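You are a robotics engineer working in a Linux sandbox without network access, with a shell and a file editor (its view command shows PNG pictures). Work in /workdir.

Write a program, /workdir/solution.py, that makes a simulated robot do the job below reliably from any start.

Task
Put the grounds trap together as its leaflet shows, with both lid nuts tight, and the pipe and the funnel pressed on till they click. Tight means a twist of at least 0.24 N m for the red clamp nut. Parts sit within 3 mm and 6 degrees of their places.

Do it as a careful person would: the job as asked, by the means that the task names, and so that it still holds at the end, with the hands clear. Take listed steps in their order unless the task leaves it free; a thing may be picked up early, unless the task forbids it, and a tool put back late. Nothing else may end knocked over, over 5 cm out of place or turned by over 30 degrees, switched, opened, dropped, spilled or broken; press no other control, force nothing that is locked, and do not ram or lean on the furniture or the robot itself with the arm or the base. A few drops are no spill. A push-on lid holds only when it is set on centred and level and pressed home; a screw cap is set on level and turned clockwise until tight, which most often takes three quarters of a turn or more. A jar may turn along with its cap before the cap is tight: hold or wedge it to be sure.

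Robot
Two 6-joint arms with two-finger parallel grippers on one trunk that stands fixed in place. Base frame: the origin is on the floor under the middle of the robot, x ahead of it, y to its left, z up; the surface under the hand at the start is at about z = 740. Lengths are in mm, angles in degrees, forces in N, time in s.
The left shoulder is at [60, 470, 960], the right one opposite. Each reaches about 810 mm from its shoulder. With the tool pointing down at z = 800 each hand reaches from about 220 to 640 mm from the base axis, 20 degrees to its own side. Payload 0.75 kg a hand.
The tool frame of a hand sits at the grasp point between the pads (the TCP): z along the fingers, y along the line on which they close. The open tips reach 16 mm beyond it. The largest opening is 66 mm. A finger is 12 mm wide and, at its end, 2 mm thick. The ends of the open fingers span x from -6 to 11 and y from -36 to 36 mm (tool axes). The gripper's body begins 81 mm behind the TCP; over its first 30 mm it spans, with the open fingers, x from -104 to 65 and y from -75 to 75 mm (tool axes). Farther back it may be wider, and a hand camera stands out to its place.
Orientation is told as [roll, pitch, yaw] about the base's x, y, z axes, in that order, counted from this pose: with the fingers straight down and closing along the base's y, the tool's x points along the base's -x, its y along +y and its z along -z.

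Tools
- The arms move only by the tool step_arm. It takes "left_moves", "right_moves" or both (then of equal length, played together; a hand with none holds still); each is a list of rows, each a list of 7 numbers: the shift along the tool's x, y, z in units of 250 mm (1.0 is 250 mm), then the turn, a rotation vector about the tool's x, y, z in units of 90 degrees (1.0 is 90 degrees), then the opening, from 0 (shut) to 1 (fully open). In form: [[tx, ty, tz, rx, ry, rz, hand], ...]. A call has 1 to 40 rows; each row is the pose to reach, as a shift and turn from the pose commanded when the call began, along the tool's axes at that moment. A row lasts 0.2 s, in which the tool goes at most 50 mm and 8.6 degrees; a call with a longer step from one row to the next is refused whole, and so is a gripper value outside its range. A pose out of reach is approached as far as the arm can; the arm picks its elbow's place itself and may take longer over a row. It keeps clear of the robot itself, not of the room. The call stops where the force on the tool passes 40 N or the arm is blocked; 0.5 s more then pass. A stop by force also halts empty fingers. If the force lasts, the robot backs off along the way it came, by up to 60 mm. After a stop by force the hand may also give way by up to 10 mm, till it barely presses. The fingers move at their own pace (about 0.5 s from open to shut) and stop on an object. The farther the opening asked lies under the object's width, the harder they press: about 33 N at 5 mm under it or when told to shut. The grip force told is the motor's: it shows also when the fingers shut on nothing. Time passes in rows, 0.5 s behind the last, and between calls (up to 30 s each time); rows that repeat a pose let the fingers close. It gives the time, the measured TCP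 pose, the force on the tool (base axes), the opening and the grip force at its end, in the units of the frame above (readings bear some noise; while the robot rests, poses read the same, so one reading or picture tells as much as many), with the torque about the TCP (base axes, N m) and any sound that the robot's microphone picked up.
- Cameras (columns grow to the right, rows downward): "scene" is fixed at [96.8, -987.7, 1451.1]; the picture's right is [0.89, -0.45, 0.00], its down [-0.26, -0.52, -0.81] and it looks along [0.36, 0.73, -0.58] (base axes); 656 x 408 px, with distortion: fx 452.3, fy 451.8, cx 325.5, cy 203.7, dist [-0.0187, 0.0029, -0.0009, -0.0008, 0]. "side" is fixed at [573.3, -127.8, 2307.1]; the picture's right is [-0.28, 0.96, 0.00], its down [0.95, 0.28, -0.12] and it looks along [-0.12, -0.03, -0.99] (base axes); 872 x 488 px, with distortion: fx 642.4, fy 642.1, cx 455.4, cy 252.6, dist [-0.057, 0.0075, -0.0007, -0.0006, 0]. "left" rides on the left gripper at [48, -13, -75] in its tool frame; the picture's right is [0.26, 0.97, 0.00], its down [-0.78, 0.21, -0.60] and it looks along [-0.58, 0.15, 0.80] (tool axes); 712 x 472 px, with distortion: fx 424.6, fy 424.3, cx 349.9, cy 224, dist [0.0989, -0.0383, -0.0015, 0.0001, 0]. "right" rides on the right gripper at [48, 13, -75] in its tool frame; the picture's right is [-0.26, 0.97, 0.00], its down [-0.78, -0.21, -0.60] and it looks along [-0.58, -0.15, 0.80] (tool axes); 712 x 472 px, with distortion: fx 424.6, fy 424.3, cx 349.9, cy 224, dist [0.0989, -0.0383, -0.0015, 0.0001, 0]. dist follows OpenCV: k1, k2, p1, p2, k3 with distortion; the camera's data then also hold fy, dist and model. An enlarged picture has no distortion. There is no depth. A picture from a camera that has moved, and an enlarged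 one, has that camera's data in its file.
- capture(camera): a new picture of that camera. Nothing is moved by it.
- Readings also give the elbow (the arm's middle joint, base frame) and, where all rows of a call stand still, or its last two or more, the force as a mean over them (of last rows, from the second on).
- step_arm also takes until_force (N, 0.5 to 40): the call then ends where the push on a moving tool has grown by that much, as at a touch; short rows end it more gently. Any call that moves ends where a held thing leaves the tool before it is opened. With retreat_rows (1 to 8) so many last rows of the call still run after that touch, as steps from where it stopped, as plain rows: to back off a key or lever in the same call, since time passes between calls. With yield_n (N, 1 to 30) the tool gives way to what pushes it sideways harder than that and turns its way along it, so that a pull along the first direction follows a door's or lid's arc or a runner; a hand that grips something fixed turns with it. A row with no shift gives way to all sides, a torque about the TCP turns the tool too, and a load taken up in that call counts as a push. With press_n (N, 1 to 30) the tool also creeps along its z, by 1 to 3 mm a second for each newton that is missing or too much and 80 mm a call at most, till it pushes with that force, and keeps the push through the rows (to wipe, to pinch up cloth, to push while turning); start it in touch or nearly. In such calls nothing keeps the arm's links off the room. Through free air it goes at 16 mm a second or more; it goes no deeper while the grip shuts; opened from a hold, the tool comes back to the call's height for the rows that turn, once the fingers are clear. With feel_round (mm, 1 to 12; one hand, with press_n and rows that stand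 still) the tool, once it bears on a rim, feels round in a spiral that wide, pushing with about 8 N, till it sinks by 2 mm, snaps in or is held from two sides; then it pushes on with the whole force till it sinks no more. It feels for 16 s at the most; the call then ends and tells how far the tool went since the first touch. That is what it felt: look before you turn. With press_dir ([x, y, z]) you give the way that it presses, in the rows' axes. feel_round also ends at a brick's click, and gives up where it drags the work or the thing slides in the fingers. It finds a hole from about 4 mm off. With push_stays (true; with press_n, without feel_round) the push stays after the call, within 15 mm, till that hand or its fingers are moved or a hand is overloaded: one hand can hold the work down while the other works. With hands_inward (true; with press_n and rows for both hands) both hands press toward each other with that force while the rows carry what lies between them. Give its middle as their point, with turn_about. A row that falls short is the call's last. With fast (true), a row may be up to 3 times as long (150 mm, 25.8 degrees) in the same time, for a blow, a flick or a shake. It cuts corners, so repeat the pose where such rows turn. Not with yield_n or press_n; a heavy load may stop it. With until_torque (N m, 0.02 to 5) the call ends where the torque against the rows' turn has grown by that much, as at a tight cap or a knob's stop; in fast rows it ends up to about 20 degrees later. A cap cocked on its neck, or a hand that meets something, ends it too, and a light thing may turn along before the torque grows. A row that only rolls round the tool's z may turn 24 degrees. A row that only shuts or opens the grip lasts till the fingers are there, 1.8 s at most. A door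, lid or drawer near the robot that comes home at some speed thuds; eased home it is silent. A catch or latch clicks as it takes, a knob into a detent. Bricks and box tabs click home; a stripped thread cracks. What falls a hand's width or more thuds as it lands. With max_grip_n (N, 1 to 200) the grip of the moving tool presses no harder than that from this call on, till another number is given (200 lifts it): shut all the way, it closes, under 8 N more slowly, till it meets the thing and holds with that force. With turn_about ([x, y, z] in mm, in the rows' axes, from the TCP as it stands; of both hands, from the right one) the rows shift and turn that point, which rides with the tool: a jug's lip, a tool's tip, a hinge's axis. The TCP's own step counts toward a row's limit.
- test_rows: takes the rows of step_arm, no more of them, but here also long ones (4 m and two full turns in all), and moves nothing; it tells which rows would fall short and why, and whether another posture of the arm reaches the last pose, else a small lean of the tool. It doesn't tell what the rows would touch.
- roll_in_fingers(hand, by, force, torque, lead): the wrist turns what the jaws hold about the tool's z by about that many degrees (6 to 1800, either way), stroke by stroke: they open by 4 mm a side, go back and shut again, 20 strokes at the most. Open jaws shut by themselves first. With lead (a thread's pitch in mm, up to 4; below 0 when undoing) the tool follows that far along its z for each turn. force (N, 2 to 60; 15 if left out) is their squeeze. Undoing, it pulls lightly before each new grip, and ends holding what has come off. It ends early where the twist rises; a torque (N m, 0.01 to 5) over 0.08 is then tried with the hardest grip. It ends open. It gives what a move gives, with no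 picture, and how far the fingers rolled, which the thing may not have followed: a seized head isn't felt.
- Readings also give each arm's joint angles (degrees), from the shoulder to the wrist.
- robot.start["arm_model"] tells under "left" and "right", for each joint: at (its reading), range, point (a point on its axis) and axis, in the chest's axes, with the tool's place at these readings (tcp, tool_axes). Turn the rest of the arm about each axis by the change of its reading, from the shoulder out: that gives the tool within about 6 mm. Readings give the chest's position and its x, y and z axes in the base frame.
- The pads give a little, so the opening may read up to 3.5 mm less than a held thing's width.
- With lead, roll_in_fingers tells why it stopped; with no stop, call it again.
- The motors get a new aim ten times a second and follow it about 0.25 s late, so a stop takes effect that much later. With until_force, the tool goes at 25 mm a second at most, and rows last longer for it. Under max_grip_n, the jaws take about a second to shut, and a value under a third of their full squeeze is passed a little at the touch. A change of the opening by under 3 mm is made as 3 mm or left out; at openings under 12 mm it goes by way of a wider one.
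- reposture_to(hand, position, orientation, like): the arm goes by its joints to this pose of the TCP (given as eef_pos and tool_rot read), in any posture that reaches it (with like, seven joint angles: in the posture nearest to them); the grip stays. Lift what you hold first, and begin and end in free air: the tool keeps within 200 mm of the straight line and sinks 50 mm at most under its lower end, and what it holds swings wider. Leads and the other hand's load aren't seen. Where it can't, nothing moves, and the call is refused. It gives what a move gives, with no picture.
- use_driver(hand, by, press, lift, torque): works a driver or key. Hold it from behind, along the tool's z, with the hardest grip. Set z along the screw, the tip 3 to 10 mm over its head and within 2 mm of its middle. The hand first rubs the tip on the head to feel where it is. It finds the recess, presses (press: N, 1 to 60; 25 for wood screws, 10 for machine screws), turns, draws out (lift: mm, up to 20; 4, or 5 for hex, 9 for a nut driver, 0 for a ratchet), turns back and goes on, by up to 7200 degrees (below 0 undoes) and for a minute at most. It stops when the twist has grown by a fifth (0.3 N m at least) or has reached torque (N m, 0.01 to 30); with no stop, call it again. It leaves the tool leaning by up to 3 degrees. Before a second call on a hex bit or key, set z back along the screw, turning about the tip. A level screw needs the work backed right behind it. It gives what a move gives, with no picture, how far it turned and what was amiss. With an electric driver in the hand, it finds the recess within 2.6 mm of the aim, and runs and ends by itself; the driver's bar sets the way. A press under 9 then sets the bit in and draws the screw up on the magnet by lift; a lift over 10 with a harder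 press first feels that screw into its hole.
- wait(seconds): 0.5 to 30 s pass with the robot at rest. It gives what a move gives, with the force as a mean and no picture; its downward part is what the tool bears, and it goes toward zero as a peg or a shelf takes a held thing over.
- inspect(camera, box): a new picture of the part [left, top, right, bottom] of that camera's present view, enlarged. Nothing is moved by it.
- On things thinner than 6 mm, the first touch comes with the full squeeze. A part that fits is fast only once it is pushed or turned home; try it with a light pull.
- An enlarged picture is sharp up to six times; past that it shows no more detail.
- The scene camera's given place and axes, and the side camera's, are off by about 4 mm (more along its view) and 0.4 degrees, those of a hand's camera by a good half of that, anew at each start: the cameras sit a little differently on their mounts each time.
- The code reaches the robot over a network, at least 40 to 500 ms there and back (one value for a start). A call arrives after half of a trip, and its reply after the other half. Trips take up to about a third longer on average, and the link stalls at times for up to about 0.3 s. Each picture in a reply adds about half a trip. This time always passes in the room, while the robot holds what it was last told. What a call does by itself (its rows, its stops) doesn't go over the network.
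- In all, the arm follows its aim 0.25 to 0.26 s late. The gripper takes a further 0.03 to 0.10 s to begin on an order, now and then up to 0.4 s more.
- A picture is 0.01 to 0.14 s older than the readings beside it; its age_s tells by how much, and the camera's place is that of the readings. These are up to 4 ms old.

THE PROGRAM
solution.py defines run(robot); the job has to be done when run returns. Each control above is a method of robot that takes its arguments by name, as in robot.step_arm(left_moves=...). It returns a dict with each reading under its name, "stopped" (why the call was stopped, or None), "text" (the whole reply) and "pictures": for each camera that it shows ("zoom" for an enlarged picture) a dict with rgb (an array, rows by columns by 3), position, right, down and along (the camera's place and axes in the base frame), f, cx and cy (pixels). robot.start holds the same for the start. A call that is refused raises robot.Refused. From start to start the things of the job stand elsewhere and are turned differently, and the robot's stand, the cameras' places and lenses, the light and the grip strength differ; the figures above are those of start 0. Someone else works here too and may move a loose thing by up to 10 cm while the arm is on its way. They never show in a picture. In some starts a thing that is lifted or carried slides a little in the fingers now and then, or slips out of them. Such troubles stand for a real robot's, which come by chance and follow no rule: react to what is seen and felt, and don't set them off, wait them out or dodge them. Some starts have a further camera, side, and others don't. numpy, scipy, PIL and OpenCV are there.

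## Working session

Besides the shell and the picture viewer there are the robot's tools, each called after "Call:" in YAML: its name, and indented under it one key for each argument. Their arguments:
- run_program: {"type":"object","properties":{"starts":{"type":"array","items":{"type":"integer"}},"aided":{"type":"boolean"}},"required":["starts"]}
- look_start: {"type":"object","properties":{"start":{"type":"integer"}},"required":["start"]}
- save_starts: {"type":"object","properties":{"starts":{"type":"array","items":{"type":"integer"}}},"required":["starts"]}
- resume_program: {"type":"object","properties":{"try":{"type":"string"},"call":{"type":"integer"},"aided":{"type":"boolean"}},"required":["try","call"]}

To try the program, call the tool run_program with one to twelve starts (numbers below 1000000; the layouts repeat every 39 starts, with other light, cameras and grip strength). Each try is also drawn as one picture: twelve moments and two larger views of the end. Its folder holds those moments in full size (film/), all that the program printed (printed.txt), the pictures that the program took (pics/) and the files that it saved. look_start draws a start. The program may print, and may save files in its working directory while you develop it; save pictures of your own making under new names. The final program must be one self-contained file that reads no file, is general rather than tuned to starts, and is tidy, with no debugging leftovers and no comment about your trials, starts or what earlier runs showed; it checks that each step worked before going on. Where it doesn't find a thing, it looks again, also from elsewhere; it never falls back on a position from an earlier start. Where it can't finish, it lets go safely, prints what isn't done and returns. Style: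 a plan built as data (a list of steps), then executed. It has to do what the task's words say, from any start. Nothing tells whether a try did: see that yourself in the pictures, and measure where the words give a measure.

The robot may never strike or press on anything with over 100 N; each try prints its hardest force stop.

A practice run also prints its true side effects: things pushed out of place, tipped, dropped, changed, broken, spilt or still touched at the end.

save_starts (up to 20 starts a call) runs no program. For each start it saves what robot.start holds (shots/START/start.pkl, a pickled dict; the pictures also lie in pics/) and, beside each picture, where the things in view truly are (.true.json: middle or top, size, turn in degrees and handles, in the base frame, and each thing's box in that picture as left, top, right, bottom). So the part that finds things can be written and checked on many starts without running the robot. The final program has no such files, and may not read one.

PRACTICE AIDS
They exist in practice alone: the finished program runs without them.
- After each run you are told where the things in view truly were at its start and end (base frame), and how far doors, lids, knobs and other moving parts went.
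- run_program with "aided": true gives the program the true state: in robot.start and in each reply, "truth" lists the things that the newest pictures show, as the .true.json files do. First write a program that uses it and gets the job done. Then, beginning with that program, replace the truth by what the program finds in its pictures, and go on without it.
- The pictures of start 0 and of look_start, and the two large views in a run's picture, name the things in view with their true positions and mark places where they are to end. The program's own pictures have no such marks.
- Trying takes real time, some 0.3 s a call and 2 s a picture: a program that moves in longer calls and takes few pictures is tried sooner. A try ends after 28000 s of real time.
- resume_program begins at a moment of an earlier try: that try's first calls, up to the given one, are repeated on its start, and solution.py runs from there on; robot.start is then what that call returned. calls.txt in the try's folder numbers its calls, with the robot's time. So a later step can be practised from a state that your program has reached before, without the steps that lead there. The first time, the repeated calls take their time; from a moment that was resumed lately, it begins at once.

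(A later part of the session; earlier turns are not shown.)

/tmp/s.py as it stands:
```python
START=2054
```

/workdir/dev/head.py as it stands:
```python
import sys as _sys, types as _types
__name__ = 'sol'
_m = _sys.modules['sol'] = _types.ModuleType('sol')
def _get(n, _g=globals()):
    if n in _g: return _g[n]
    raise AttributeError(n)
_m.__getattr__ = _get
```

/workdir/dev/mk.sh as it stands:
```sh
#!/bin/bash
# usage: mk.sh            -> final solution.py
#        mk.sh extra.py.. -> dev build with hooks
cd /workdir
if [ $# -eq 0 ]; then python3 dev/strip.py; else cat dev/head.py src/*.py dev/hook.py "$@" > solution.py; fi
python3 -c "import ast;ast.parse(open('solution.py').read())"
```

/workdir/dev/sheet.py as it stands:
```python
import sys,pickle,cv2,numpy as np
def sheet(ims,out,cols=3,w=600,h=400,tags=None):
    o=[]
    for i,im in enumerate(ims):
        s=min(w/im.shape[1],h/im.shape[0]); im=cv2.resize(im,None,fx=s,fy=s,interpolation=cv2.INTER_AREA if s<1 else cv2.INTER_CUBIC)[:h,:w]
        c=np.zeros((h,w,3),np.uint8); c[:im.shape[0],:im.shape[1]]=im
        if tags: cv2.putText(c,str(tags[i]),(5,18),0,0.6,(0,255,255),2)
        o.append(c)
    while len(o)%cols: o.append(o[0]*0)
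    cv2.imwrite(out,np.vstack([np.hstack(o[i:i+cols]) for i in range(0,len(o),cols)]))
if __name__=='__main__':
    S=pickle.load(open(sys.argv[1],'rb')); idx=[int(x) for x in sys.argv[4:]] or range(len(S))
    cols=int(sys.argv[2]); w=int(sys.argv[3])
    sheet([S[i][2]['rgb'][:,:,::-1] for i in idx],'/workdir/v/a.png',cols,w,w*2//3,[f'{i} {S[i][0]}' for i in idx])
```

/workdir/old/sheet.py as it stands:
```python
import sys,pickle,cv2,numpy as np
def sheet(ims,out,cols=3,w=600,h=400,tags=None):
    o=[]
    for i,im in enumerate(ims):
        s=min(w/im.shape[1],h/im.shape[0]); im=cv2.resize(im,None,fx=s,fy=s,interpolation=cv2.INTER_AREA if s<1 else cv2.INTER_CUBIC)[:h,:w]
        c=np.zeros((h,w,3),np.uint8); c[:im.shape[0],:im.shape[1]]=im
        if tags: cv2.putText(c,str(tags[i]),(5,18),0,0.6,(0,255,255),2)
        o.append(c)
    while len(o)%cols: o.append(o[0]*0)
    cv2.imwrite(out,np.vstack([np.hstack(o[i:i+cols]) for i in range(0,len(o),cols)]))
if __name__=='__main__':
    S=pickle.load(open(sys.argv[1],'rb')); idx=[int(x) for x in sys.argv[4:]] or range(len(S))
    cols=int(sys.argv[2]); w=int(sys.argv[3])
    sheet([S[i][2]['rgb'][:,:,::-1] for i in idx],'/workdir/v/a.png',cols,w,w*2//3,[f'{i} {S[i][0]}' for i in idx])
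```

Call:
resume_program:
  try: "046_start2054"
  call: 120
  aided: true

```text
start 2054: the program ran to its end; ended at 503 s after 77 calls; force stops 0; side effects: none; picture: runs/049_start2054/film.png
truly, at the start (base frame, mm): grounds trap tank middle [501.0, -148.0, 813.0], turned -83.0 degrees; white baffle middle [520.0, 147.0, 811.0], turned -90.0 degrees; orange baffle middle [520.0, 203.0, 811.0], turned -90.0 degrees; strainer basket middle [412.0, 302.0, 780.0], turned 87.0 degrees; trap lid middle [427.0, -464.0, 758.0], turned 168.0 degrees; white standpipe middle [683.0, 278.0, 759.0], turned 35.0 degrees; red clamp nut middle [355.0, 157.0, 748.0], turned 127.0 degrees; red clamp nut middle [333.0, -229.0, 748.0], turned -125.0 degrees; blue inlet funnel middle [319.0, -144.0, 765.0], turned -33.0 degrees; trap leaflet middle [767.0, -305.0, 873.0], turned -86.0 degrees
truly, at the end (base frame, mm): grounds trap tank middle [321.0, 3.0, 813.0], turned -90.0 degrees; white baffle middle [520.0, 147.0, 811.0], turned -90.0 degrees; orange baffle middle [520.0, 203.0, 811.0], turned -90.0 degrees; strainer basket middle [412.0, 302.0, 780.0], turned 87.0 degrees; trap lid middle [427.0, -464.0, 758.0], turned 168.0 degrees; white standpipe middle [683.0, 278.0, 759.0], turned 35.0 degrees; red clamp nut middle [270.0, 284.0, 748.0], turned -67.0 degrees; red clamp nut middle [294.0, -318.0, 748.0], turned 10.0 degrees; blue inlet funnel middle [322.0, -610.0, 763.0], turned 5.0 degrees; fuse carton middle [390.0, -710.0, 749.0], turned -6.0 degrees; brown mailer left inner wall middle [408.0, -831.0, 741.0], turned to 0.0 degrees (shut 90.0, open 0.0); brown mailer left wall top middle [408.0, -865.0, 741.0], turned to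 0.0 degrees (shut 90.0, open 0.0); valve seat carton middle [510.0, -730.0, 748.0], turned 2.0 degrees; brown mailer left front ear middle [319.0, -909.0, 741.0], turned to -0.0 degrees (shut 90.0, open 0.0); brown mailer left outer wall middle [408.0, -900.0, 741.0], turned to -0.0 degrees (shut 90.0, open 0.0); brown mailer left back ear middle [497.0, -909.0, 741.0], turned to 0.0 degrees (shut 90.0, open 0.0)
truly, parts that move: brown mailer left inner wall turns from 90 (shut) to 0 (open) degrees: 0 at the start, 0 to 0 on the way, 0 at the end; brown mailer left wall top turns from 90 (shut) to 0 (open) degrees: 0 at the start, 0 to 0 on the way, 0 at the end; brown mailer left front ear turns from 90 (shut) to 0 (open) degrees: -0 at the start, -0 to -0 on the way, -0 at the end; brown mailer left outer wall turns from 90 (shut) to 0 (open) degrees: -0 at the start, -0 to -0 on the way, -0 at the end; brown mailer left back ear turns from 90 (shut) to 0 (open) degrees: 0 at the start, 0 to 0 on the way, 0 at the end; brown mailer front wall turns from 90 (shut) to 0 (open) degrees: 0 at the start, 0 to 0 on the way, 0 at the end
```

```bash
cd /workdir; grep -v '  try ' runs/049_start2054/dbg.txt | cut -c1-200 | tail -70
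```

```text
[120] restored left [-0.1 -0.1  0.1] 0.0
[120] restored right [ 0.2 -0.3  0. ] 0.0
[120] == checkpoint step fall_test t=331 pics 29
[120] lay funnel 9.310831503993818 [ 312.1 -552.9  756.1]
[122] look 0.3s funnel 0.83(357) d1.8/0.1
[126] grasp funnel right 5 1 miss [-0.4  0.1  1.1 -0.1 -0.   0.2] open 54.8 cost 16.4
[131] put down True [ 1.8 -1.3  1.1  0.1 -0.1 -0.6] F [ 1.  -0.1  1.4]
[137] REFOUND funnel [ 300.3 -574.6  762.2] [-0.7 -0.7  0.2] was [ 297.2 -571.6  762.1] [-0.7 -0.7  0.2] [([291.0, -578.0, 762.0], 76)]
[139] look 0.3s funnel 0.86(423) d0.3/0.1
[141] look 0.1s funnel 0.83(422) d0.1/0.1
[141] lay funnel 17.10224637944846 [ 295. -570.  790.]
[143] look 0.3s funnel 0.73(369) d0.9/0.2
[146] grasp funnel right 7 0 miss [-0.5  0.8  0.7 -0.1  0.1 -0. ] open 31.9 cost 17.8
[150] put down True [-0.   0.1  2.   0.1  0.   0.1] F [-0.8  0.4  1.8]
[161] REFOUND funnel [ 294.6 -570.6  765.2] [-0. -0. -1.] was [ 294.9 -569.9  765. ] [ 0. -0. -1.] [([286.0, -573.0, 765.0], 180)]
[163] look 0.4s funnel 0.72(360) d0.7/0.2
[165] look 0.3s funnel 0.74(343) d0.1/0.0
[165] stopover funnel [ 295.4 -570.4  765.3] (array([ 330. , -605.1,  762.1]), array([-0. , -1. ,  0.2]))
[167] look 0.3s funnel 0.68(366) d0.5/0.1
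[170] grasp funnel right 7 18 miss [ 0.4  0.1 -0.2  0.  -0.   0. ] open 31.9 cost 18.0
[174] put down True [ 0.2 -0.  -0.1 -0.   0.2  0.2] F [0.7 1.2 5.6]
[181] look 0.3s funnel 0.87(370) d1.5/0.4
[184] grasp funnel right 4 12 miss [ 0.5 -0.2  0.2 -0.1  0.1 -0.2] open 53.2 cost 12.6
[185] FETCHED funnel [-0.3  0.  -0.9]
[188] put down False [ 0.2 -0.3 -0.1 -0.  -0.1  0.1] F [-2.5  2.1  3.2]
[193] REFOUND funnel [ 331.7 -606.3  762.2] [ 0.  -1.   0.2] was [ 331.3 -606.7  762.2] [ 0.  -1.   0.2] [([322.0, -610.0, 763.0], 75)]
[195] look 0.3s funnel 0.80(411) d0.3/0.1
[197] look 0.0s funnel 0.84(397) d0.1/0.1
[197] END t=503 pics 48 cpu 17
```

```bash
cd /workdir; echo 'START=2062' > /tmp/s.py; dev/mk.sh dev/x_fall.py /tmp/s.py
```

```text
(no output)
```

Call:
resume_program:
  try: "046_start2062"
  call: 104
  aided: true

```text
start 2062: the program ran to its end; ended at 482 s after 83 calls; force stops 0; side effects: none; picture: runs/050_start2062/film.png
truly, at the start (base frame, mm): grounds trap tank middle [404.0, 119.0, 813.0], turned -89.0 degrees; white baffle middle [420.0, 347.0, 811.0], turned -90.0 degrees; orange baffle middle [420.0, 403.0, 811.0], turned -90.0 degrees; strainer basket middle [316.0, 514.0, 780.0], turned -94.0 degrees; trap lid middle [341.0, -229.0, 758.0], turned 23.0 degrees; white standpipe middle [236.0, 338.0, 759.0], turned 150.0 degrees; red clamp nut middle [249.0, 224.0, 748.0], turned 107.0 degrees; red clamp nut middle [257.0, 30.0, 748.0], turned 156.0 degrees; blue inlet funnel middle [262.0, 413.0, 765.0], turned -92.0 degrees
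truly, at the end (base frame, mm): grounds trap tank middle [341.0, 59.0, 813.0], turned -115.0 degrees; white baffle middle [420.0, 347.0, 811.0], turned -90.0 degrees; orange baffle middle [420.0, 403.0, 811.0], turned -90.0 degrees; strainer basket middle [316.0, 514.0, 780.0], turned -94.0 degrees; trap lid middle [341.0, -229.0, 758.0], turned 23.0 degrees; white standpipe middle [450.0, 556.0, 760.0], turned -179.0 degrees; red clamp nut middle [517.0, 466.0, 748.0], turned -13.0 degrees; red clamp nut middle [427.0, -335.0, 748.0], turned 114.0 degrees; blue inlet funnel middle [262.0, 413.0, 765.0], turned -92.0 degrees; valve seat carton middle [410.0, -530.0, 748.0], turned 2.0 degrees; fuse carton middle [290.0, -510.0, 749.0], turned -6.0 degrees; brown mailer left inner wall middle [308.0, -631.0, 741.0], turned to 0.0 degrees (shut 90.0, open 0.0); brown mailer left wall top middle [308.0, -665.0, 741.0], turned to 0.0 degrees (shut 90.0, open 0.0); brown mailer left outer wall middle [308.0, -700.0, 741.0], turned to -0.0 degrees (shut 90.0, open 0.0); brown mailer left back ear middle [397.0, -709.0, 741.0], turned to 0.0 degrees (shut 90.0, open 0.0); brown mailer left lid wing middle [488.0, -720.0, 741.0], turned to 0.0 degrees (shut 90.0, open 0.0)
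truly, parts that move: brown mailer left inner wall turns from 90 (shut) to 0 (open) degrees: 0 at the start, 0 to 0 on the way, 0 at the end; brown mailer left wall top turns from 90 (shut) to 0 (open) degrees: 0 at the start, 0 to 0 on the way, 0 at the end; brown mailer left back ear turns from 90 (shut) to 0 (open) degrees: 0 at the start, 0 to 0 on the way, 0 at the end; brown mailer left outer wall turns from 90 (shut) to 0 (open) degrees: -0 at the start, -0 to -0 on the way, -0 at the end; brown mailer left lid wing turns from 90 (shut) to 0 (open) degrees: 0 at the start, 0 to 0 on the way, 0 at the end; brown mailer left front ear turns from 90 (shut) to 0 (open) degrees: -0 at the start, -0 to -0 on the way, -0 at the end
```

```bash
cd /workdir; grep -v '  try ' runs/050_start2062/dbg.txt | cut -c1-200 | tail -70
```

```text
[104] restored left [0.1 0.  0.3] 0.0
[104] restored right [-0.4 -0.2  0.1] 0.0
[104] == checkpoint step fall_test t=296 pics 27
[104] lay first nut 11.506963955842156 [ 400.  -332.   756.2]
[106] look 0.3s first  0.64(194) d1.1/0.0
[109] grasp first nut right 8 12 miss [ 0.8 -0.6 -0.3 -0.  -0.1 -0.1] open 32.7 cost 13.0
[113] put down False [ 1.3  0.5 -0.4  0.2 -0.2 -0. ] F [-3.3 -1.2  7.2]
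[119] REFOUND first nut [ 399.3 -337.9  756.2] [ 0. -1. -0.] was [ 401.4 -339.1  756.2] [-0. -1.  0.] [([517.0, 466.0, 748.0], 0), ([400.0, -333.0, 757.0], 90)]
[121] look 0.3s first  0.64(185) d0.3/0.0
[123] look 0.1s first  0.66(182) d0.1/0.1
[123] lay first nut 13.680295612283361 [ 425. -340.  756.]
[125] look 0.2s first  0.62(240) d0.8/0.2
[129] grasp first nut right 9 0 miss [-0.3 -0.6 -0.4 -0.2 -0.  -0. ] open 32.5 cost 14.7
[133] put down False [ 0.9  0.9 -0.4 -0.  -0.1  0.1] F [-3.5 -1.3  3.4]
[139] REFOUND first nut [ 424.7 -338.6  748.4] [ 0.  0. -1.] was [ 426.1 -339.   748.3] [ 0. -0. -1.] [([517.0, 466.0, 748.0], 0), ([425.0, -333.0, 748.0], 180)]
[141] look 0.3s first  0.70(215) d0.6/0.1
[143] look 0.2s first  0.74(213) d0.3/0.1
[143] stopover first nut [ 424.  -339.1  748.3] (array([ 425. , -340.3,  756.2]), array([0., 1., 0.]))
[145] look 0.4s first  0.66(242) d0.8/0.0
[148] grasp first nut right 9 17 miss [-0.5 -0.9 -0.9 -0.1  0.2 -0.1] open 32.4 cost 12.2
[152] put down False [ 1.6  0.3 -1.2 -0.1 -0.1 -0. ] F [-2.3 -0.6  3.9]
[154] stopover first nut [ 426.6 -340.1  756.2] (array([ 425. , -340. ,  747.7]), array([0., 0., 1.]))
[157] look 0.3s first  0.65(194) d2.0/0.4
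[160] grasp first nut right 8 12 miss [-0.5 -0.4 -0.3 -0.2  0.3  0. ] open 32.5 cost 13.4
[164] put down False [ 2.1 -0.1 -0.8  0.1 -0.4 -0. ] F [-2.5  0.6  3.3]
[169] look 0.2s first  0.64(205) d1.2/0.0
[172] grasp first nut right 0 12 miss [-0.4 -0.1 -0.1 -0.2 -0.1  0.1] open 32.5 cost 5.0
[173] FETCHED first nut [-0.  0. -1.]
[176] put down True [-0.4 -0.6 -0.2 -0.3  0.1 -0. ] F [-0.9  0.   3.1]
[183] REFOUND first nut [ 426.3 -340.2  747.8] [-0. -0.  1.] was [ 425.6 -340.4  747.7] [ 0. -0.  1.] [([517.0, 466.0, 748.0], 0), ([427.0, -335.0, 748.0], 0)]
[185] look 0.3s first  0.69(174) d0.3/0.1
[187] look 0.2s first  0.65(170) d0.1/0.1
[187] END t=482 pics 44 cpu 17
```

```bash
cd /workdir; cat dev/mk.sh; cat dev/fakeall.sh; dev/mk.sh /dev/null; (timeout 500 python3 dev/fake.py 3 > /tmp/f3.txt 2>&1 &) ; timeout 500 python3 dev/fake.py 17 > /tmp/f17.txt 2>&1; sleep 20; tail -5 /tmp/f3.txt /tmp/f17.txt | cut -c1-200
```

```text
#!/bin/bash
# usage: mk.sh            -> final solution.py
#        mk.sh extra.py.. -> dev build with hooks
cd /workdir
if [ $# -eq 0 ]; then python3 dev/strip.py; else cat dev/head.py src/*.py dev/hook.py "$@" > solution.py; fi
python3 -c "import ast;ast.parse(open('solution.py').read())"
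#!/bin/bash
cd /workdir; export OMP_NUM_THREADS=1 OPENBLAS_NUM_THREADS=1
L=${@:-$(seq 0 38)}
echo $L | xargs -n1 -P2 python3 dev/fake.py 2>&1 | sort -ntail: option used in invalid context -- 5
```

```bash
cd /workdir; for f in /tmp/f3.txt /tmp/f17.txt; do tail -n 5 $f | cut -c1-220; done; dev/mk.sh; wc solution.py; cp solution.py old/final_0635.py; cp -r src old/src_0635; awk '{ if (length($0)>130) print FILENAME": "FNR": "length($0) }' solution.py; grep -n "dbg\|checkpoint\|truth\|open(" solution.py
```

```text
3 ok rows 2161 calls 202 pics 72 takes 12 (clear 4) slides 4 arms 30 come_to cpu 118 [331.  71.] -94  maxcost 22
17 ok rows 2269 calls 226 pics 73 takes 15 (clear 7) slides 3 arms 41 park cpu 317 [297. -12.] -90  maxcost 22
unused in settles {'cell'}
unused def run
lines 2730 longest 131
  2730  16511 132100 solution.py
solution.py: 2008: 131
```

Call:
run_program:
  starts: [3003,3004,3005,3006,3007,3008,3009,3034,3037,3013,3018,3024]

```text
start 3003: the program ran to its end; ended at 1592 s after 566 calls; force stops 0; side effects: none; picture: runs/051_start3003/film.png
truly, at the start (base frame, mm): grounds trap tank middle [491.0, -190.0, 813.0], turned -86.0 degrees; white baffle middle [520.0, 97.0, 811.0], turned -90.0 degrees; orange baffle middle [520.0, 153.0, 811.0], turned -90.0 degrees; strainer basket middle [596.0, 265.0, 780.0], turned -49.0 degrees; trap lid middle [443.0, -515.0, 758.0], turned -163.0 degrees; white standpipe middle [379.0, 152.0, 759.0], turned 41.0 degrees; red clamp nut middle [329.0, -180.0, 748.0], turned -131.0 degrees; red clamp nut middle [255.0, 53.0, 748.0], turned 153.0 degrees; blue inlet funnel middle [313.0, -72.0, 765.0], turned -119.0 degrees
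truly, at the end (base frame, mm): grounds trap tank middle [327.0, 62.0, 813.0], turned -95.0 degrees; white baffle middle [328.0, 77.0, 806.0], turned -95.0 degrees; orange baffle middle [322.0, 12.0, 807.0], turned 85.0 degrees; strainer basket middle [333.0, 142.0, 820.0], turned -95.0 degrees; trap lid middle [326.0, 61.0, 888.0], turned -95.0 degrees; white standpipe middle [319.0, -37.0, 819.0], turned 67.0 degrees; red clamp nut middle [314.0, -93.0, 883.0], turned 76.0 degrees; red clamp nut middle [340.0, 218.0, 883.0], turned 49.0 degrees; blue inlet funnel middle [333.0, 146.0, 900.0], turned -169.0 degrees
truly, parts that move: brown mailer left inner wall turns from 90 (shut) to 0 (open) degrees: 0 at the start, 0 to 0 on the way, 0 at the end; brown mailer left wall top turns from 90 (shut) to 0 (open) degrees: 0 at the start, 0 to 0 on the way, 0 at the end; brown mailer left outer wall turns from 90 (shut) to 0 (open) degrees: -0 at the start, -0 to -0 on the way, -0 at the end; brown mailer left back ear turns from 90 (shut) to 0 (open) degrees: 0 at the start, 0 to 0 on the way, 0 at the end
the standpipe did not click
The grounds trap is put together.

start 3004: the program ran to its end; ended at 1079 s after 468 calls; force stops 0; side effects: none; picture: runs/051_start3004/film.png
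truly, at the start (base frame, mm): grounds trap tank middle [479.0, -122.0, 813.0], turned -89.0 degrees; white baffle middle [470.0, 147.0, 811.0], turned -90.0 degrees; orange baffle middle [470.0, 203.0, 811.0], turned -90.0 degrees; strainer basket middle [302.0, 306.0, 780.0], turned -176.0 degrees; trap lid middle [372.0, -488.0, 758.0], turned -165.0 degrees; white standpipe middle [284.0, 67.0, 759.0], turned -78.0 degrees; red clamp nut middle [252.0, 149.0, 748.0], turned -41.0 degrees; red clamp nut middle [307.0, -179.0, 748.0], turned 121.0 degrees; blue inlet funnel middle [326.0, -289.0, 765.0], turned 172.0 degrees; trap leaflet middle [731.0, -323.0, 873.0], turned -88.0 degrees
truly, at the end (base frame, mm): grounds trap tank middle [310.0, -31.0, 813.0], turned -102.0 degrees; white baffle middle [312.0, -16.0, 806.0], turned -102.0 degrees; orange baffle middle [298.0, -80.0, 807.0], turned -102.0 degrees; strainer basket middle [327.0, 45.0, 820.0], turned 78.0 degrees; trap lid middle [311.0, -30.0, 888.0], turned -102.0 degrees; white standpipe middle [289.0, -128.0, 819.0], turned 119.0 degrees; red clamp nut middle [342.0, 122.0, 883.0], turned -57.0 degrees; red clamp nut middle [277.0, -184.0, 883.0], turned -36.0 degrees; blue inlet funnel middle [329.0, 53.0, 900.0], turned 128.0 degrees
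truly, parts that move: brown mailer left inner wall turns from 90 (shut) to 0 (open) degrees: 0 at the start, 0 to 0 on the way, 0 at the end; brown mailer left wall top turns from 90 (shut) to 0 (open) degrees: 0 at the start, 0 to 0 on the way, 0 at the end; brown mailer left outer wall turns from 90 (shut) to 0 (open) degrees: -0 at the start, -0 to -0 on the way, -0 at the end; brown mailer left back ear turns from 90 (shut) to 0 (open) degrees: 0 at the start, 0 to 0 on the way, 0 at the end
the first nut is not where it was
The grounds trap is put together.

start 3005: the program ran to its end; ended at 1162 s after 474 calls; force stops 0; side effects: none; picture: runs/051_start3005/film.png
truly, at the start (base frame, mm): grounds trap tank middle [438.0, 85.0, 813.0], turned 95.0 degrees; white baffle middle [470.0, 297.0, 811.0], turned -90.0 degrees; orange baffle middle [470.0, 353.0, 811.0], turned -90.0 degrees; strainer basket middle [321.0, 461.0, 780.0], turned -92.0 degrees; trap lid middle [397.0, -272.0, 758.0], turned 9.0 degrees; white standpipe middle [254.0, 64.0, 759.0], turned 101.0 degrees; red clamp nut middle [237.0, -54.0, 748.0], turned -29.0 degrees; red clamp nut middle [294.0, 168.0, 748.0], turned -50.0 degrees; blue inlet funnel middle [264.0, 274.0, 765.0], turned 59.0 degrees
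truly, at the end (base frame, mm): grounds trap tank middle [307.0, 48.0, 813.0], turned 76.0 degrees; white baffle middle [304.0, 33.0, 806.0], turned -104.0 degrees; orange baffle middle [319.0, 96.0, 807.0], turned -104.0 degrees; strainer basket middle [288.0, -31.0, 820.0], turned 76.0 degrees; trap lid middle [307.0, 47.0, 888.0], turned 76.0 degrees; white standpipe middle [331.0, 144.0, 819.0], turned -120.0 degrees; red clamp nut middle [269.0, -104.0, 883.0], turned 50.0 degrees; red clamp nut middle [345.0, 199.0, 883.0], turned -159.0 degrees; blue inlet funnel middle [287.0, -35.0, 900.0], turned 75.0 degrees
truly, parts that move: brown mailer left lid wing turns from 90 (shut) to 0 (open) degrees: 0 at the start, 0 to 0 on the way, 0 at the end; brown mailer left inner wall turns from 90 (shut) to 0 (open) degrees: 0 at the start, 0 to 0 on the way, 0 at the end; brown mailer left wall top turns from 90 (shut) to 0 (open) degrees: 0 at the start, 0 to 0 on the way, 0 at the end; brown mailer left outer wall turns from 90 (shut) to 0 (open) degrees: -0 at the start, -0 to -0 on the way, -0 at the end; brown mailer left back ear turns from 90 (shut) to 0 (open) degrees: 0 at the start, 0 to 0 on the way, 0 at the end
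the standpipe did not click
the orange baffle slipped out of the fingers
The grounds trap is put together.

start 3006: the program ran to its end; ended at 1281 s after 513 calls; force stops 0; side effects: none; picture: runs/051_start3006/film.png
truly, at the start (base frame, mm): grounds trap tank middle [548.0, 100.0, 813.0], turned -8.0 degrees; white baffle middle [520.0, 247.0, 811.0], turned -90.0 degrees; orange baffle middle [520.0, 304.0, 811.0], turned -90.0 degrees; strainer basket middle [583.0, 407.0, 780.0], turned 90.0 degrees; trap lid middle [445.0, -341.0, 758.0], turned 9.0 degrees; white standpipe middle [334.0, 261.0, 759.0], turned -83.0 degrees; red clamp nut middle [255.0, -8.0, 748.0], turned -144.0 degrees; red clamp nut middle [399.0, -84.0, 748.0], turned -110.0 degrees; blue inlet funnel middle [309.0, 111.0, 765.0], turned 61.0 degrees
truly, at the end (base frame, mm): grounds trap tank middle [351.0, 35.0, 813.0], turned -85.0 degrees; white baffle middle [350.0, 49.0, 806.0], turned -85.0 degrees; orange baffle middle [356.0, -16.0, 807.0], turned -85.0 degrees; strainer basket middle [343.0, 114.0, 820.0], turned 95.0 degrees; trap lid middle [352.0, 34.0, 888.0], turned -85.0 degrees; white standpipe middle [360.0, -64.0, 819.0], turned 83.0 degrees; red clamp nut middle [336.0, 190.0, 883.0], turned -117.0 degrees; red clamp nut middle [365.0, -121.0, 883.0], turned -160.0 degrees; blue inlet funnel middle [344.0, 119.0, 900.0], turned 54.0 degrees
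truly, parts that move: brown mailer left inner wall turns from 90 (shut) to 0 (open) degrees: 0 at the start, 0 to 0 on the way, 0 at the end; brown mailer left wall top turns from 90 (shut) to 0 (open) degrees: 0 at the start, 0 to 0 on the way, 0 at the end; brown mailer left outer wall turns from 90 (shut) to 0 (open) degrees: -0 at the start, -0 to -0 on the way, -0 at the end; brown mailer left front ear turns from 90 (shut) to 0 (open) degrees: -0 at the start, -0 to -0 on the way, -0 at the end; brown mailer left back ear turns from 90 (shut) to 0 (open) degrees: 0 at the start, 0 to 0 on the way, 0 at the end
the first nut is not where it was
the second nut slipped out of the fingers
The grounds trap is put together.

start 3007: the program ran to its end; ended at 1254 s after 484 calls; force stops 0; side effects: none; picture: runs/051_start3007/film.png
truly, at the start (base frame, mm): grounds trap tank middle [420.0, 141.0, 813.0], turned -95.0 degrees; white baffle middle [420.0, 347.0, 811.0], turned -90.0 degrees; orange baffle middle [420.0, 403.0, 811.0], turned -90.0 degrees; strainer basket middle [303.0, 507.0, 780.0], turned 2.0 degrees; trap lid middle [350.0, -283.0, 758.0], turned -109.0 degrees; white standpipe middle [238.0, 177.0, 759.0], turned -5.0 degrees; red clamp nut middle [207.0, 55.0, 748.0], turned -50.0 degrees; red clamp nut middle [269.0, 47.0, 748.0], turned -57.0 degrees; blue inlet funnel middle [232.0, 356.0, 765.0], turned 67.0 degrees
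truly, at the end (base frame, mm): grounds trap tank middle [288.0, 71.0, 813.0], turned -89.0 degrees; white baffle middle [289.0, 85.0, 806.0], turned -89.0 degrees; orange baffle middle [288.0, 20.0, 807.0], turned -89.0 degrees; strainer basket middle [287.0, 149.0, 820.0], turned 91.0 degrees; trap lid middle [289.0, 71.0, 888.0], turned -89.0 degrees; white standpipe middle [290.0, -28.0, 819.0], turned 154.0 degrees; red clamp nut middle [286.0, 227.0, 883.0], turned 166.0 degrees; red clamp nut middle [290.0, -85.0, 883.0], turned 83.0 degrees; blue inlet funnel middle [287.0, 156.0, 900.0], turned 24.0 degrees
truly, parts that move: brown mailer left lid wing turns from 90 (shut) to 0 (open) degrees: 0 at the start, 0 to 0 on the way, 0 at the end; brown mailer left inner wall turns from 90 (shut) to 0 (open) degrees: 0 at the start, 0 to 0 on the way, 0 at the end; brown mailer left back ear turns from 90 (shut) to 0 (open) degrees: 0 at the start, 0 to 0 on the way, 0 at the end; brown mailer left wall top turns from 90 (shut) to 0 (open) degrees: 0 at the start, 0 to 0 on the way, 0 at the end; brown mailer left outer wall turns from 90 (shut) to 0 (open) degrees: -0 at the start, -0 to -0 on the way, -0 at the end
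the standpipe did not click
The grounds trap is put together.

start 3008: the program ran to its end; ended at 1403 s after 581 calls; force stops 0; side effects: none; picture: runs/051_start3008/film.png
truly, at the start (base frame, mm): grounds trap tank middle [517.0, -166.0, 813.0], turned -81.0 degrees; white baffle middle [520.0, 47.0, 811.0], turned -90.0 degrees; orange baffle middle [520.0, 103.0, 811.0], turned -90.0 degrees; strainer basket middle [414.0, 221.0, 780.0], turned -15.0 degrees; trap lid middle [457.0, -476.0, 758.0], turned -177.0 degrees; white standpipe middle [362.0, -150.0, 759.0], turned -151.0 degrees; red clamp nut middle [231.0, -388.0, 748.0], turned 74.0 degrees; red clamp nut middle [366.0, -12.0, 748.0], turned 158.0 degrees; blue inlet funnel middle [320.0, -236.0, 765.0], turned 5.0 degrees
truly, at the end (base frame, mm): grounds trap tank middle [304.0, -38.0, 813.0], turned -100.0 degrees; white baffle middle [307.0, -24.0, 807.0], turned -100.0 degrees; orange baffle middle [294.0, -86.0, 806.0], turned -100.0 degrees; strainer basket middle [318.0, 41.0, 820.0], turned 80.0 degrees; trap lid middle [304.0, -37.0, 888.0], turned -100.0 degrees; white standpipe middle [286.0, -135.0, 819.0], turned -167.0 degrees; red clamp nut middle [276.0, -191.0, 883.0], turned -98.0 degrees; red clamp nut middle [332.0, 116.0, 883.0], turned 32.0 degrees; blue inlet funnel middle [320.0, 47.0, 900.0], turned -11.0 degrees
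truly, parts that move: brown mailer left inner wall turns from 90 (shut) to 0 (open) degrees: 0 at the start, 0 to 0 on the way, 0 at the end; brown mailer left wall top turns from 90 (shut) to 0 (open) degrees: 0 at the start, 0 to 0 on the way, 0 at the end; brown mailer left front ear turns from 90 (shut) to 0 (open) degrees: -0 at the start, -0 to -0 on the way, -0 at the end; brown mailer left outer wall turns from 90 (shut) to 0 (open) degrees: -0 at the start, -0 to -0 on the way, -0 at the end; brown mailer left back ear turns from 90 (shut) to 0 (open) degrees: 0 at the start, 0 to 0 on the way, 0 at the end
the orange baffle does not go into its place
the funnel slipped out of the fingers
The grounds trap is put together.

start 3009: the program ran to its end; ended at 1249 s after 512 calls; force stops 0; side effects: none; picture: runs/051_start3009/film.png
truly, at the start (base frame, mm): grounds trap tank middle [472.0, -83.0, 813.0], turned -90.0 degrees; white baffle middle [520.0, 147.0, 811.0], turned -90.0 degrees; orange baffle middle [520.0, 203.0, 811.0], turned -90.0 degrees; strainer basket middle [516.0, 303.0, 780.0], turned 75.0 degrees; trap lid middle [450.0, -455.0, 758.0], turned 93.0 degrees; white standpipe middle [400.0, 133.0, 759.0], turned 57.0 degrees; red clamp nut middle [311.0, -328.0, 748.0], turned 87.0 degrees; red clamp nut middle [280.0, 0.0, 748.0], turned -175.0 degrees; blue inlet funnel middle [299.0, -66.0, 765.0], turned 81.0 degrees; trap leaflet middle [740.0, -376.0, 873.0], turned -108.0 degrees
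truly, at the end (base frame, mm): grounds trap tank middle [334.0, 71.0, 813.0], turned -76.0 degrees; white baffle middle [330.0, 85.0, 806.0], turned -76.0 degrees; orange baffle middle [346.0, 23.0, 807.0], turned -76.0 degrees; strainer basket middle [316.0, 146.0, 820.0], turned 104.0 degrees; trap lid middle [335.0, 72.0, 888.0], turned -76.0 degrees; white standpipe middle [358.0, -25.0, 819.0], turned 128.0 degrees; red clamp nut middle [372.0, -80.0, 883.0], turned 113.0 degrees; red clamp nut middle [297.0, 223.0, 883.0], turned -128.0 degrees; blue inlet funnel middle [315.0, 155.0, 900.0], turned -100.0 degrees
truly, parts that move: brown mailer left inner wall turns from 90 (shut) to 0 (open) degrees: 0 at the start, 0 to 0 on the way, 0 at the end; brown mailer left wall top turns from 90 (shut) to 0 (open) degrees: 0 at the start, 0 to 0 on the way, 0 at the end; brown mailer left outer wall turns from 90 (shut) to 0 (open) degrees: -0 at the start, -0 to -0 on the way, -0 at the end
the standpipe did not click
the standpipe slipped out of the fingers
The grounds trap is put together.

start 3034: the program ran to its end; ended at 1365 s after 542 calls; force stops 0; side effects: none; picture: runs/051_start3034/film.png
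truly, at the start (base frame, mm): grounds trap tank middle [520.0, 52.0, 813.0], turned 0.0 degrees; white baffle middle [470.0, 197.0, 811.0], turned -90.0 degrees; orange baffle middle [470.0, 254.0, 811.0], turned -90.0 degrees; strainer basket middle [513.0, 369.0, 780.0], turned 77.0 degrees; trap lid middle [387.0, -279.0, 758.0], turned 14.0 degrees; white standpipe middle [235.0, 127.0, 759.0], turned -117.0 degrees; red clamp nut middle [255.0, 45.0, 748.0], turned 13.0 degrees; red clamp nut middle [270.0, -50.0, 748.0], turned -71.0 degrees; blue inlet funnel middle [283.0, 285.0, 765.0], turned 173.0 degrees
truly, at the end (base frame, mm): grounds trap tank middle [290.0, 29.0, 813.0], turned -93.0 degrees; white baffle middle [291.0, 45.0, 806.0], turned -93.0 degrees; orange baffle middle [286.0, -21.0, 807.0], turned -93.0 degrees; strainer basket middle [295.0, 110.0, 820.0], turned 87.0 degrees; trap lid middle [289.0, 30.0, 888.0], turned -93.0 degrees; white standpipe middle [284.0, -69.0, 819.0], turned 96.0 degrees; red clamp nut middle [298.0, 185.0, 883.0], turned 43.0 degrees; red clamp nut middle [281.0, -126.0, 883.0], turned -65.0 degrees; blue inlet funnel middle [294.0, 115.0, 900.0], turned -89.0 degrees
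truly, parts that move: brown mailer left inner wall turns from 90 (shut) to 0 (open) degrees: 0 at the start, 0 to 0 on the way, 0 at the end; brown mailer left wall top turns from 90 (shut) to 0 (open) degrees: 0 at the start, 0 to 0 on the way, 0 at the end; brown mailer left outer wall turns from 90 (shut) to 0 (open) degrees: -0 at the start, -0 to -0 on the way, -0 at the end; brown mailer left front ear turns from 90 (shut) to 0 (open) degrees: -0 at the start, -0 to -0 on the way, -0 at the end; brown mailer left back ear turns from 90 (shut) to 0 (open) degrees: 0 at the start, 0 to 0 on the way, 0 at the end
the standpipe did not click
the left arm cannot reach that far
the standpipe cannot be fitted in this grip
The grounds trap is put together.

start 3037: the program ran to its end; ended at 1094 s after 456 calls; force stops 0; side effects: none; picture: runs/051_start3037/film.png
truly, at the start (base frame, mm): grounds trap tank middle [404.0, 119.0, 813.0], turned -89.0 degrees; white baffle middle [420.0, 347.0, 811.0], turned -90.0 degrees; orange baffle middle [420.0, 403.0, 811.0], turned -90.0 degrees; strainer basket middle [316.0, 514.0, 780.0], turned -94.0 degrees; trap lid middle [341.0, -229.0, 758.0], turned 23.0 degrees; white standpipe middle [236.0, 338.0, 759.0], turned 150.0 degrees; red clamp nut middle [249.0, 224.0, 748.0], turned 107.0 degrees; red clamp nut middle [257.0, 30.0, 748.0], turned 156.0 degrees; blue inlet funnel middle [262.0, 413.0, 765.0], turned -92.0 degrees; trap leaflet middle [690.0, -117.0, 873.0], turned -93.0 degrees
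truly, at the end (base frame, mm): grounds trap tank middle [342.0, 58.0, 813.0], turned -114.0 degrees; white baffle middle [349.0, 71.0, 806.0], turned -114.0 degrees; orange baffle middle [322.0, 12.0, 807.0], turned -114.0 degrees; strainer basket middle [375.0, 130.0, 820.0], turned -114.0 degrees; trap lid middle [341.0, 58.0, 888.0], turned -114.0 degrees; white standpipe middle [302.0, -33.0, 819.0], turned 93.0 degrees; red clamp nut middle [406.0, 200.0, 883.0], turned 87.0 degrees; red clamp nut middle [278.0, -85.0, 883.0], turned 58.0 degrees; blue inlet funnel middle [376.0, 135.0, 900.0], turned -27.0 degrees
truly, parts that move: brown mailer left inner wall turns from 90 (shut) to 0 (open) degrees: 0 at the start, 0 to 0 on the way, 0 at the end; brown mailer left wall top turns from 90 (shut) to 0 (open) degrees: 0 at the start, 0 to 0 on the way, 0 at the end; brown mailer left back ear turns from 90 (shut) to 0 (open) degrees: 0 at the start, 0 to 0 on the way, 0 at the end; brown mailer left outer wall turns from 90 (shut) to 0 (open) degrees: -0 at the start, -0 to -0 on the way, -0 at the end
the standpipe did not click
The grounds trap is put together.

start 3013: the program ran to its end; ended at 1230 s after 452 calls; force stops 0; side effects: none; picture: runs/051_start3013/film.png
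truly, at the start (base frame, mm): grounds trap tank middle [491.0, 184.0, 813.0], turned -91.0 degrees; white baffle middle [470.0, 397.0, 811.0], turned -90.0 degrees; orange baffle middle [470.0, 454.0, 811.0], turned -90.0 degrees; strainer basket middle [473.0, 566.0, 780.0], turned 158.0 degrees; trap lid middle [392.0, -181.0, 758.0], turned -6.0 degrees; white standpipe middle [280.0, 247.0, 759.0], turned 62.0 degrees; red clamp nut middle [234.0, 14.0, 748.0], turned 144.0 degrees; red clamp nut middle [320.0, -8.0, 748.0], turned 24.0 degrees; blue inlet funnel middle [311.0, 409.0, 765.0], turned -8.0 degrees
truly, at the end (base frame, mm): grounds trap tank middle [327.0, 126.0, 813.0], turned -102.0 degrees; white baffle middle [331.0, 141.0, 806.0], turned -102.0 degrees; orange baffle middle [316.0, 78.0, 807.0], turned 78.0 degrees; strainer basket middle [344.0, 204.0, 820.0], turned 78.0 degrees; trap lid middle [327.0, 125.0, 888.0], turned -102.0 degrees; white standpipe middle [306.0, 30.0, 819.0], turned 36.0 degrees; red clamp nut middle [360.0, 279.0, 883.0], turned 86.0 degrees; red clamp nut middle [294.0, -26.0, 883.0], turned -13.0 degrees; blue inlet funnel middle [345.0, 208.0, 900.0], turned -35.0 degrees
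truly, parts that move: brown mailer left lid wing turns from 90 (shut) to 0 (open) degrees: 0 at the start, 0 to 0 on the way, 0 at the end; brown mailer left inner wall turns from 90 (shut) to 0 (open) degrees: 0 at the start, 0 to 0 on the way, 0 at the end; brown mailer left back ear turns from 90 (shut) to 0 (open) degrees: 0 at the start, 0 to 0 on the way, 0 at the end; brown mailer left wall top turns from 90 (shut) to 0 (open) degrees: 0 at the start, 0 to 0 on the way, 0 at the end; brown mailer left outer wall turns from 90 (shut) to 0 (open) degrees: -0 at the start, -0 to -0 on the way, -0 at the end; brown mailer left front ear turns from 90 (shut) to 0 (open) degrees: -0 at the start, -0 to -0 on the way, -0 at the end
the orange baffle slipped out of the fingers
The grounds trap is put together.

start 3018: the program ran to its end; ended at 1141 s after 442 calls; force stops 0; side effects: none; picture: runs/051_start3018/film.png
truly, at the start (base frame, mm): grounds trap tank middle [433.0, 92.0, 813.0], turned 91.0 degrees; white baffle middle [470.0, 297.0, 811.0], turned -90.0 degrees; orange baffle middle [470.0, 354.0, 811.0], turned -90.0 degrees; strainer basket middle [525.0, 455.0, 780.0], turned 76.0 degrees; trap lid middle [382.0, -353.0, 758.0], turned -18.0 degrees; white standpipe middle [301.0, 376.0, 759.0], turned -157.0 degrees; red clamp nut middle [271.0, -10.0, 748.0], turned 165.0 degrees; red clamp nut middle [244.0, 48.0, 748.0], turned 1.0 degrees; blue inlet funnel middle [286.0, 190.0, 765.0], turned -153.0 degrees
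truly, at the end (base frame, mm): grounds trap tank middle [355.0, 84.0, 813.0], turned 47.0 degrees; white baffle middle [344.0, 72.0, 806.0], turned 47.0 degrees; orange baffle middle [389.0, 121.0, 807.0], turned -133.0 degrees; strainer basket middle [302.0, 26.0, 820.0], turned -133.0 degrees; trap lid middle [354.0, 84.0, 888.0], turned 47.0 degrees; white standpipe middle [423.0, 156.0, 819.0], turned -141.0 degrees; red clamp nut middle [249.0, -30.0, 883.0], turned 122.0 degrees; red clamp nut middle [462.0, 198.0, 883.0], turned -56.0 degrees; blue inlet funnel middle [296.0, 22.0, 900.0], turned 91.0 degrees
truly, parts that move: brown mailer left inner wall turns from 90 (shut) to 0 (open) degrees: 0 at the start, 0 to 0 on the way, 0 at the end; brown mailer left wall top turns from 90 (shut) to 0 (open) degrees: 0 at the start, 0 to 0 on the way, 0 at the end; brown mailer left outer wall turns from 90 (shut) to 0 (open) degrees: -0 at the start, -0 to -0 on the way, -0 at the end; brown mailer left front ear turns from 90 (shut) to 0 (open) degrees: -0 at the start, -0 to -0 on the way, -0 at the end; brown mailer left back ear turns from 90 (shut) to 0 (open) degrees: 0 at the start, 0 to 0 on the way, 0 at the end
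The grounds trap is put together.

start 3024: the program ran to its end; ended at 2381 s after 951 calls; force stops 0; side effects: none; picture: runs/051_start3024/film.png
truly, at the start (base frame, mm): grounds trap tank middle [479.0, 196.0, 813.0], turned -89.0 degrees; white baffle middle [470.0, 397.0, 811.0], turned -90.0 degrees; orange baffle middle [470.0, 453.0, 811.0], turned -90.0 degrees; strainer basket middle [312.0, 564.0, 780.0], turned 89.0 degrees; trap lid middle [361.0, -233.0, 758.0], turned -105.0 degrees; white standpipe middle [320.0, 375.0, 759.0], turned -159.0 degrees; red clamp nut middle [274.0, 227.0, 748.0], turned 72.0 degrees; red clamp nut middle [207.0, 297.0, 748.0], turned 30.0 degrees; blue inlet funnel middle [322.0, 25.0, 765.0], turned -134.0 degrees
truly, at the end (base frame, mm): grounds trap tank middle [317.0, 138.0, 813.0], turned -105.0 degrees; white baffle middle [321.0, 153.0, 806.0], turned -105.0 degrees; orange baffle middle [303.0, 89.0, 807.0], turned -105.0 degrees; strainer basket middle [338.0, 216.0, 820.0], turned -105.0 degrees; trap lid middle [317.0, 138.0, 888.0], turned 75.0 degrees; white standpipe middle [291.0, 42.0, 819.0], turned 90.0 degrees; red clamp nut middle [357.0, 288.0, 883.0], turned -140.0 degrees; red clamp nut middle [276.0, -13.0, 883.0], turned -84.0 degrees; blue inlet funnel middle [335.0, 221.0, 900.0], turned 96.0 degrees
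truly, parts that move: brown mailer left lid wing turns from 90 (shut) to 0 (open) degrees: 0 at the start, 0 to 0 on the way, 0 at the end; brown mailer left back ear turns from 90 (shut) to 0 (open) degrees: 0 at the start, 0 to 0 on the way, 0 at the end; brown mailer left inner wall turns from 90 (shut) to 0 (open) degrees: 0 at the start, 0 to 0 on the way, 0 at the end; brown mailer left wall top turns from 90 (shut) to 0 (open) degrees: 0 at the start, 0 to 0 on the way, 0 at the end; brown mailer left outer wall turns from 90 (shut) to 0 (open) degrees: -0 at the start, -0 to -0 on the way, -0 at the end
the standpipe slipped out of the fingers
the standpipe did not click
the left arm was stopped: out of reach
the left arm was stopped: out of reach
the left arm was stopped: out of reach
the left arm was stopped: out of reach
the left arm was stopped: out of reach
the left arm was stopped: out of reach
the left arm was stopped: out of reach
the left arm was stopped: out of reach
the left arm was stopped: out of reach
the left arm was stopped: out of reach
the funnel slipped out of the fingers
the funnel slipped out of the fingers
the funnel did not click
the funnel did not click
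the funnel did not click
the funnel did not click
the funnel slipped out of the fingers
the right arm was stopped: it did not follow
the funnel slipped out of the fingers
the funnel did not click
Not done: press the funnel on; take the hands away
```

```bash
cd /workdir
ls runs/051_start3024 runs/051_start3024/pics | head -40; wc -l runs/051_start3024/calls.txt
```

```text
runs/051_start3024:
calls.txt
film
film.png
pics
printed.txt
solution.py

runs/051_start3024/pics:
000_left.json
000_left.png
000_right.json
000_right.png
000_scene.json
000_scene.png
000_side.json
000_side.png
008_right.json
008_right.png
012_left.json
012_left.png
016_left.json
016_left.png
020_left.json
020_left.png
024_left.json
024_left.png
031_right.json
031_right.png
037_right.json
037_right.png
039_right.json
039_right.png
042_right.json
042_right.png
043_zoom.json
043_zoom.png
046_zoom.json
046_zoom.png
051_left.json
951 runs/051_start3024/calls.txt
```

View /workdir/runs/051_start3024/film.png

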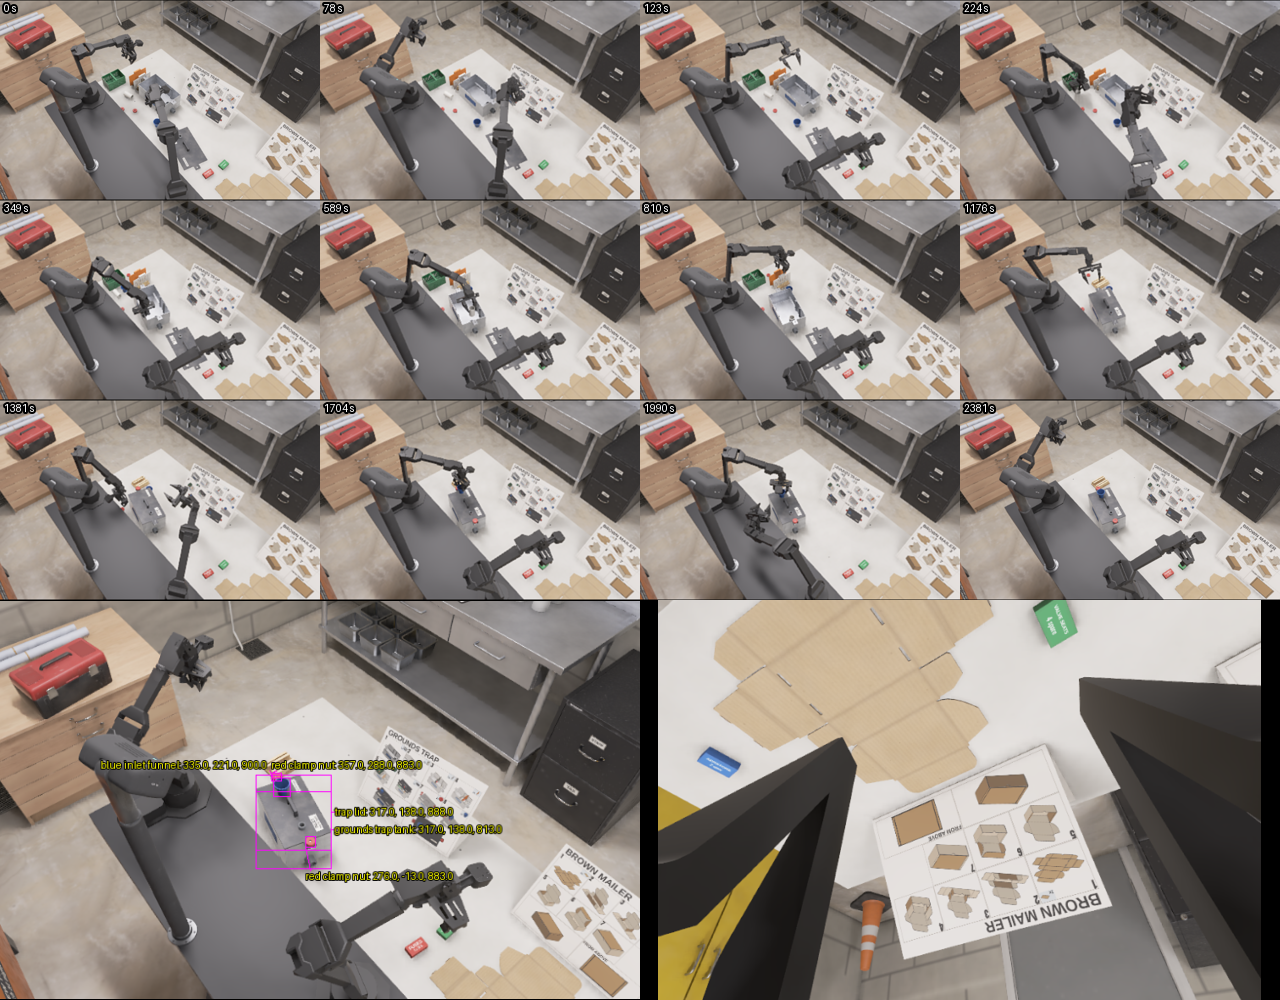

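```bash
cd /workdir; ls -ld --time-style=full-iso runs/051_*/film.png | cut -c30-; ls runs/051_start3024/pics/*.png | sed 's/.*\///; s/.png//' | tr '\n' ' '; echo; cat /tmp/ps.py; cut -c1-110 runs/051_start3024/calls.txt | sed -n 1,12p
```

```text
942 1970-01-01 00:00:00.000000000 +0000 runs/051_start3003/film.png
753 1970-01-01 00:00:00.000000000 +0000 runs/051_start3004/film.png
289 1970-01-01 00:00:00.000000000 +0000 runs/051_start3005/film.png
984 1970-01-01 00:00:00.000000000 +0000 runs/051_start3006/film.png
701 1970-01-01 00:00:00.000000000 +0000 runs/051_start3007/film.png
964 1970-01-01 00:00:00.000000000 +0000 runs/051_start3008/film.png
926 1970-01-01 00:00:00.000000000 +0000 runs/051_start3009/film.png
906 1970-01-01 00:00:00.000000000 +0000 runs/051_start3013/film.png
949 1970-01-01 00:00:00.000000000 +0000 runs/051_start3018/film.png
297 1970-01-01 00:00:00.000000000 +0000 runs/051_start3024/film.png
402 1970-01-01 00:00:00.000000000 +0000 runs/051_start3034/film.png
821 1970-01-01 00:00:00.000000000 +0000 runs/051_start3037/film.png
000_left 000_right 000_scene 000_side 008_right 012_left 016_left 020_left 024_left 031_right 037_right 039_right 042_right 043_zoom 046_zoom 051_left 053_zoom 056_left 057_zoom 059_zoom 060_zoom 061_zoom 064_zoom 068_right 071_left 072_zoom 078_right 081_left 095_left 110_left 129_left 139_left 143_left 153_left 157_left 172_left 185_left 194_left 197_zoom 199_left 201_left 203_zoom 205_left 215_left 216_zoom 218_left 219_zoom 257_left 272_left 282_left 283_zoom 285_left 286_zoom 304_zoom 316_left 317_right 318_left 319_right 328_left 329_zoom 333_zoom 346_left 347_right 348_left 349_right 360_left 361_zoom 363_left 372_left 373_zoom 374_left 375_zoom 388_left 389_zoom 393_right 407_left 408_right 410_left 411_right 413_left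 414_right 427_left 428_right 430_left 436_left 442_left 449_left 457_right 460_left 461_zoom 463_left 464_zoom 467_right 471_left 472_zoom 474_left 483_left 484_zoom 486_zoom 487_zoom 489_zoom 490_zoom 492_zoom 493_zoom 521_zoom 522_zoom 525_left 531_left 537_left 544_left 552_right 555_left 556_zoom 558_left 559_zoom 562_left 568_left 574_left 584_left 585_zoom 587_left 588_zoom 590_left 591_zoom 593_zoom 594_zoom 620_zoom 621_zoom 624_left 634_left 635_zoom 636_left 637_zoom 656_left 657_zoom 661_left 672_left 673_zoom 675_left 676_zoom 693_left 694_zoom 698_left 707_left 708_zoom 711_left 712_zoom 749_left 757_left 759_zoom 761_left 762_zoom 796_left 804_left 805_zoom 807_left 808_zoom 846_left 855_left 856_zoom 858_left 859_zoom 895_left 904_left 905_zoom 906_left 907_zoom 923_left 924_zoom 930_left 939_zoom 940_zoom 942_zoom 943_zoom 961_zoom 962_zoom 965_left 974_left 975_zoom 977_left 978_zoom 
import sys,glob,cv2
sys.path.insert(0,'/workdir/dev')
from sheet import sheet
run=glob.glob('/workdir/runs/'+sys.argv[1])[0]; cols=int(sys.argv[2]); w=int(sys.argv[3])
fs=[glob.glob(f'{run}/pics/{int(n):03d}_*.png')[0] for n in sys.argv[4:]]
sheet([cv2.imread(f) for f in fs],'/workdir/v/a.png',cols,w,w*2//3,[f.split('/')[-1] for f in fs])
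1 2.0 s reposture_to
2 5.2 s step_arm
3 6.4 s reposture_to
4 11.2 s step_arm
5 15.2 s step_arm
6 15.7 s capture
7 28.4 s step_arm
8 32.2 s step_arm
9 32.8 s capture
10 49.0 s step_arm
11 51.6 s step_arm
12 52.1 s capture
```

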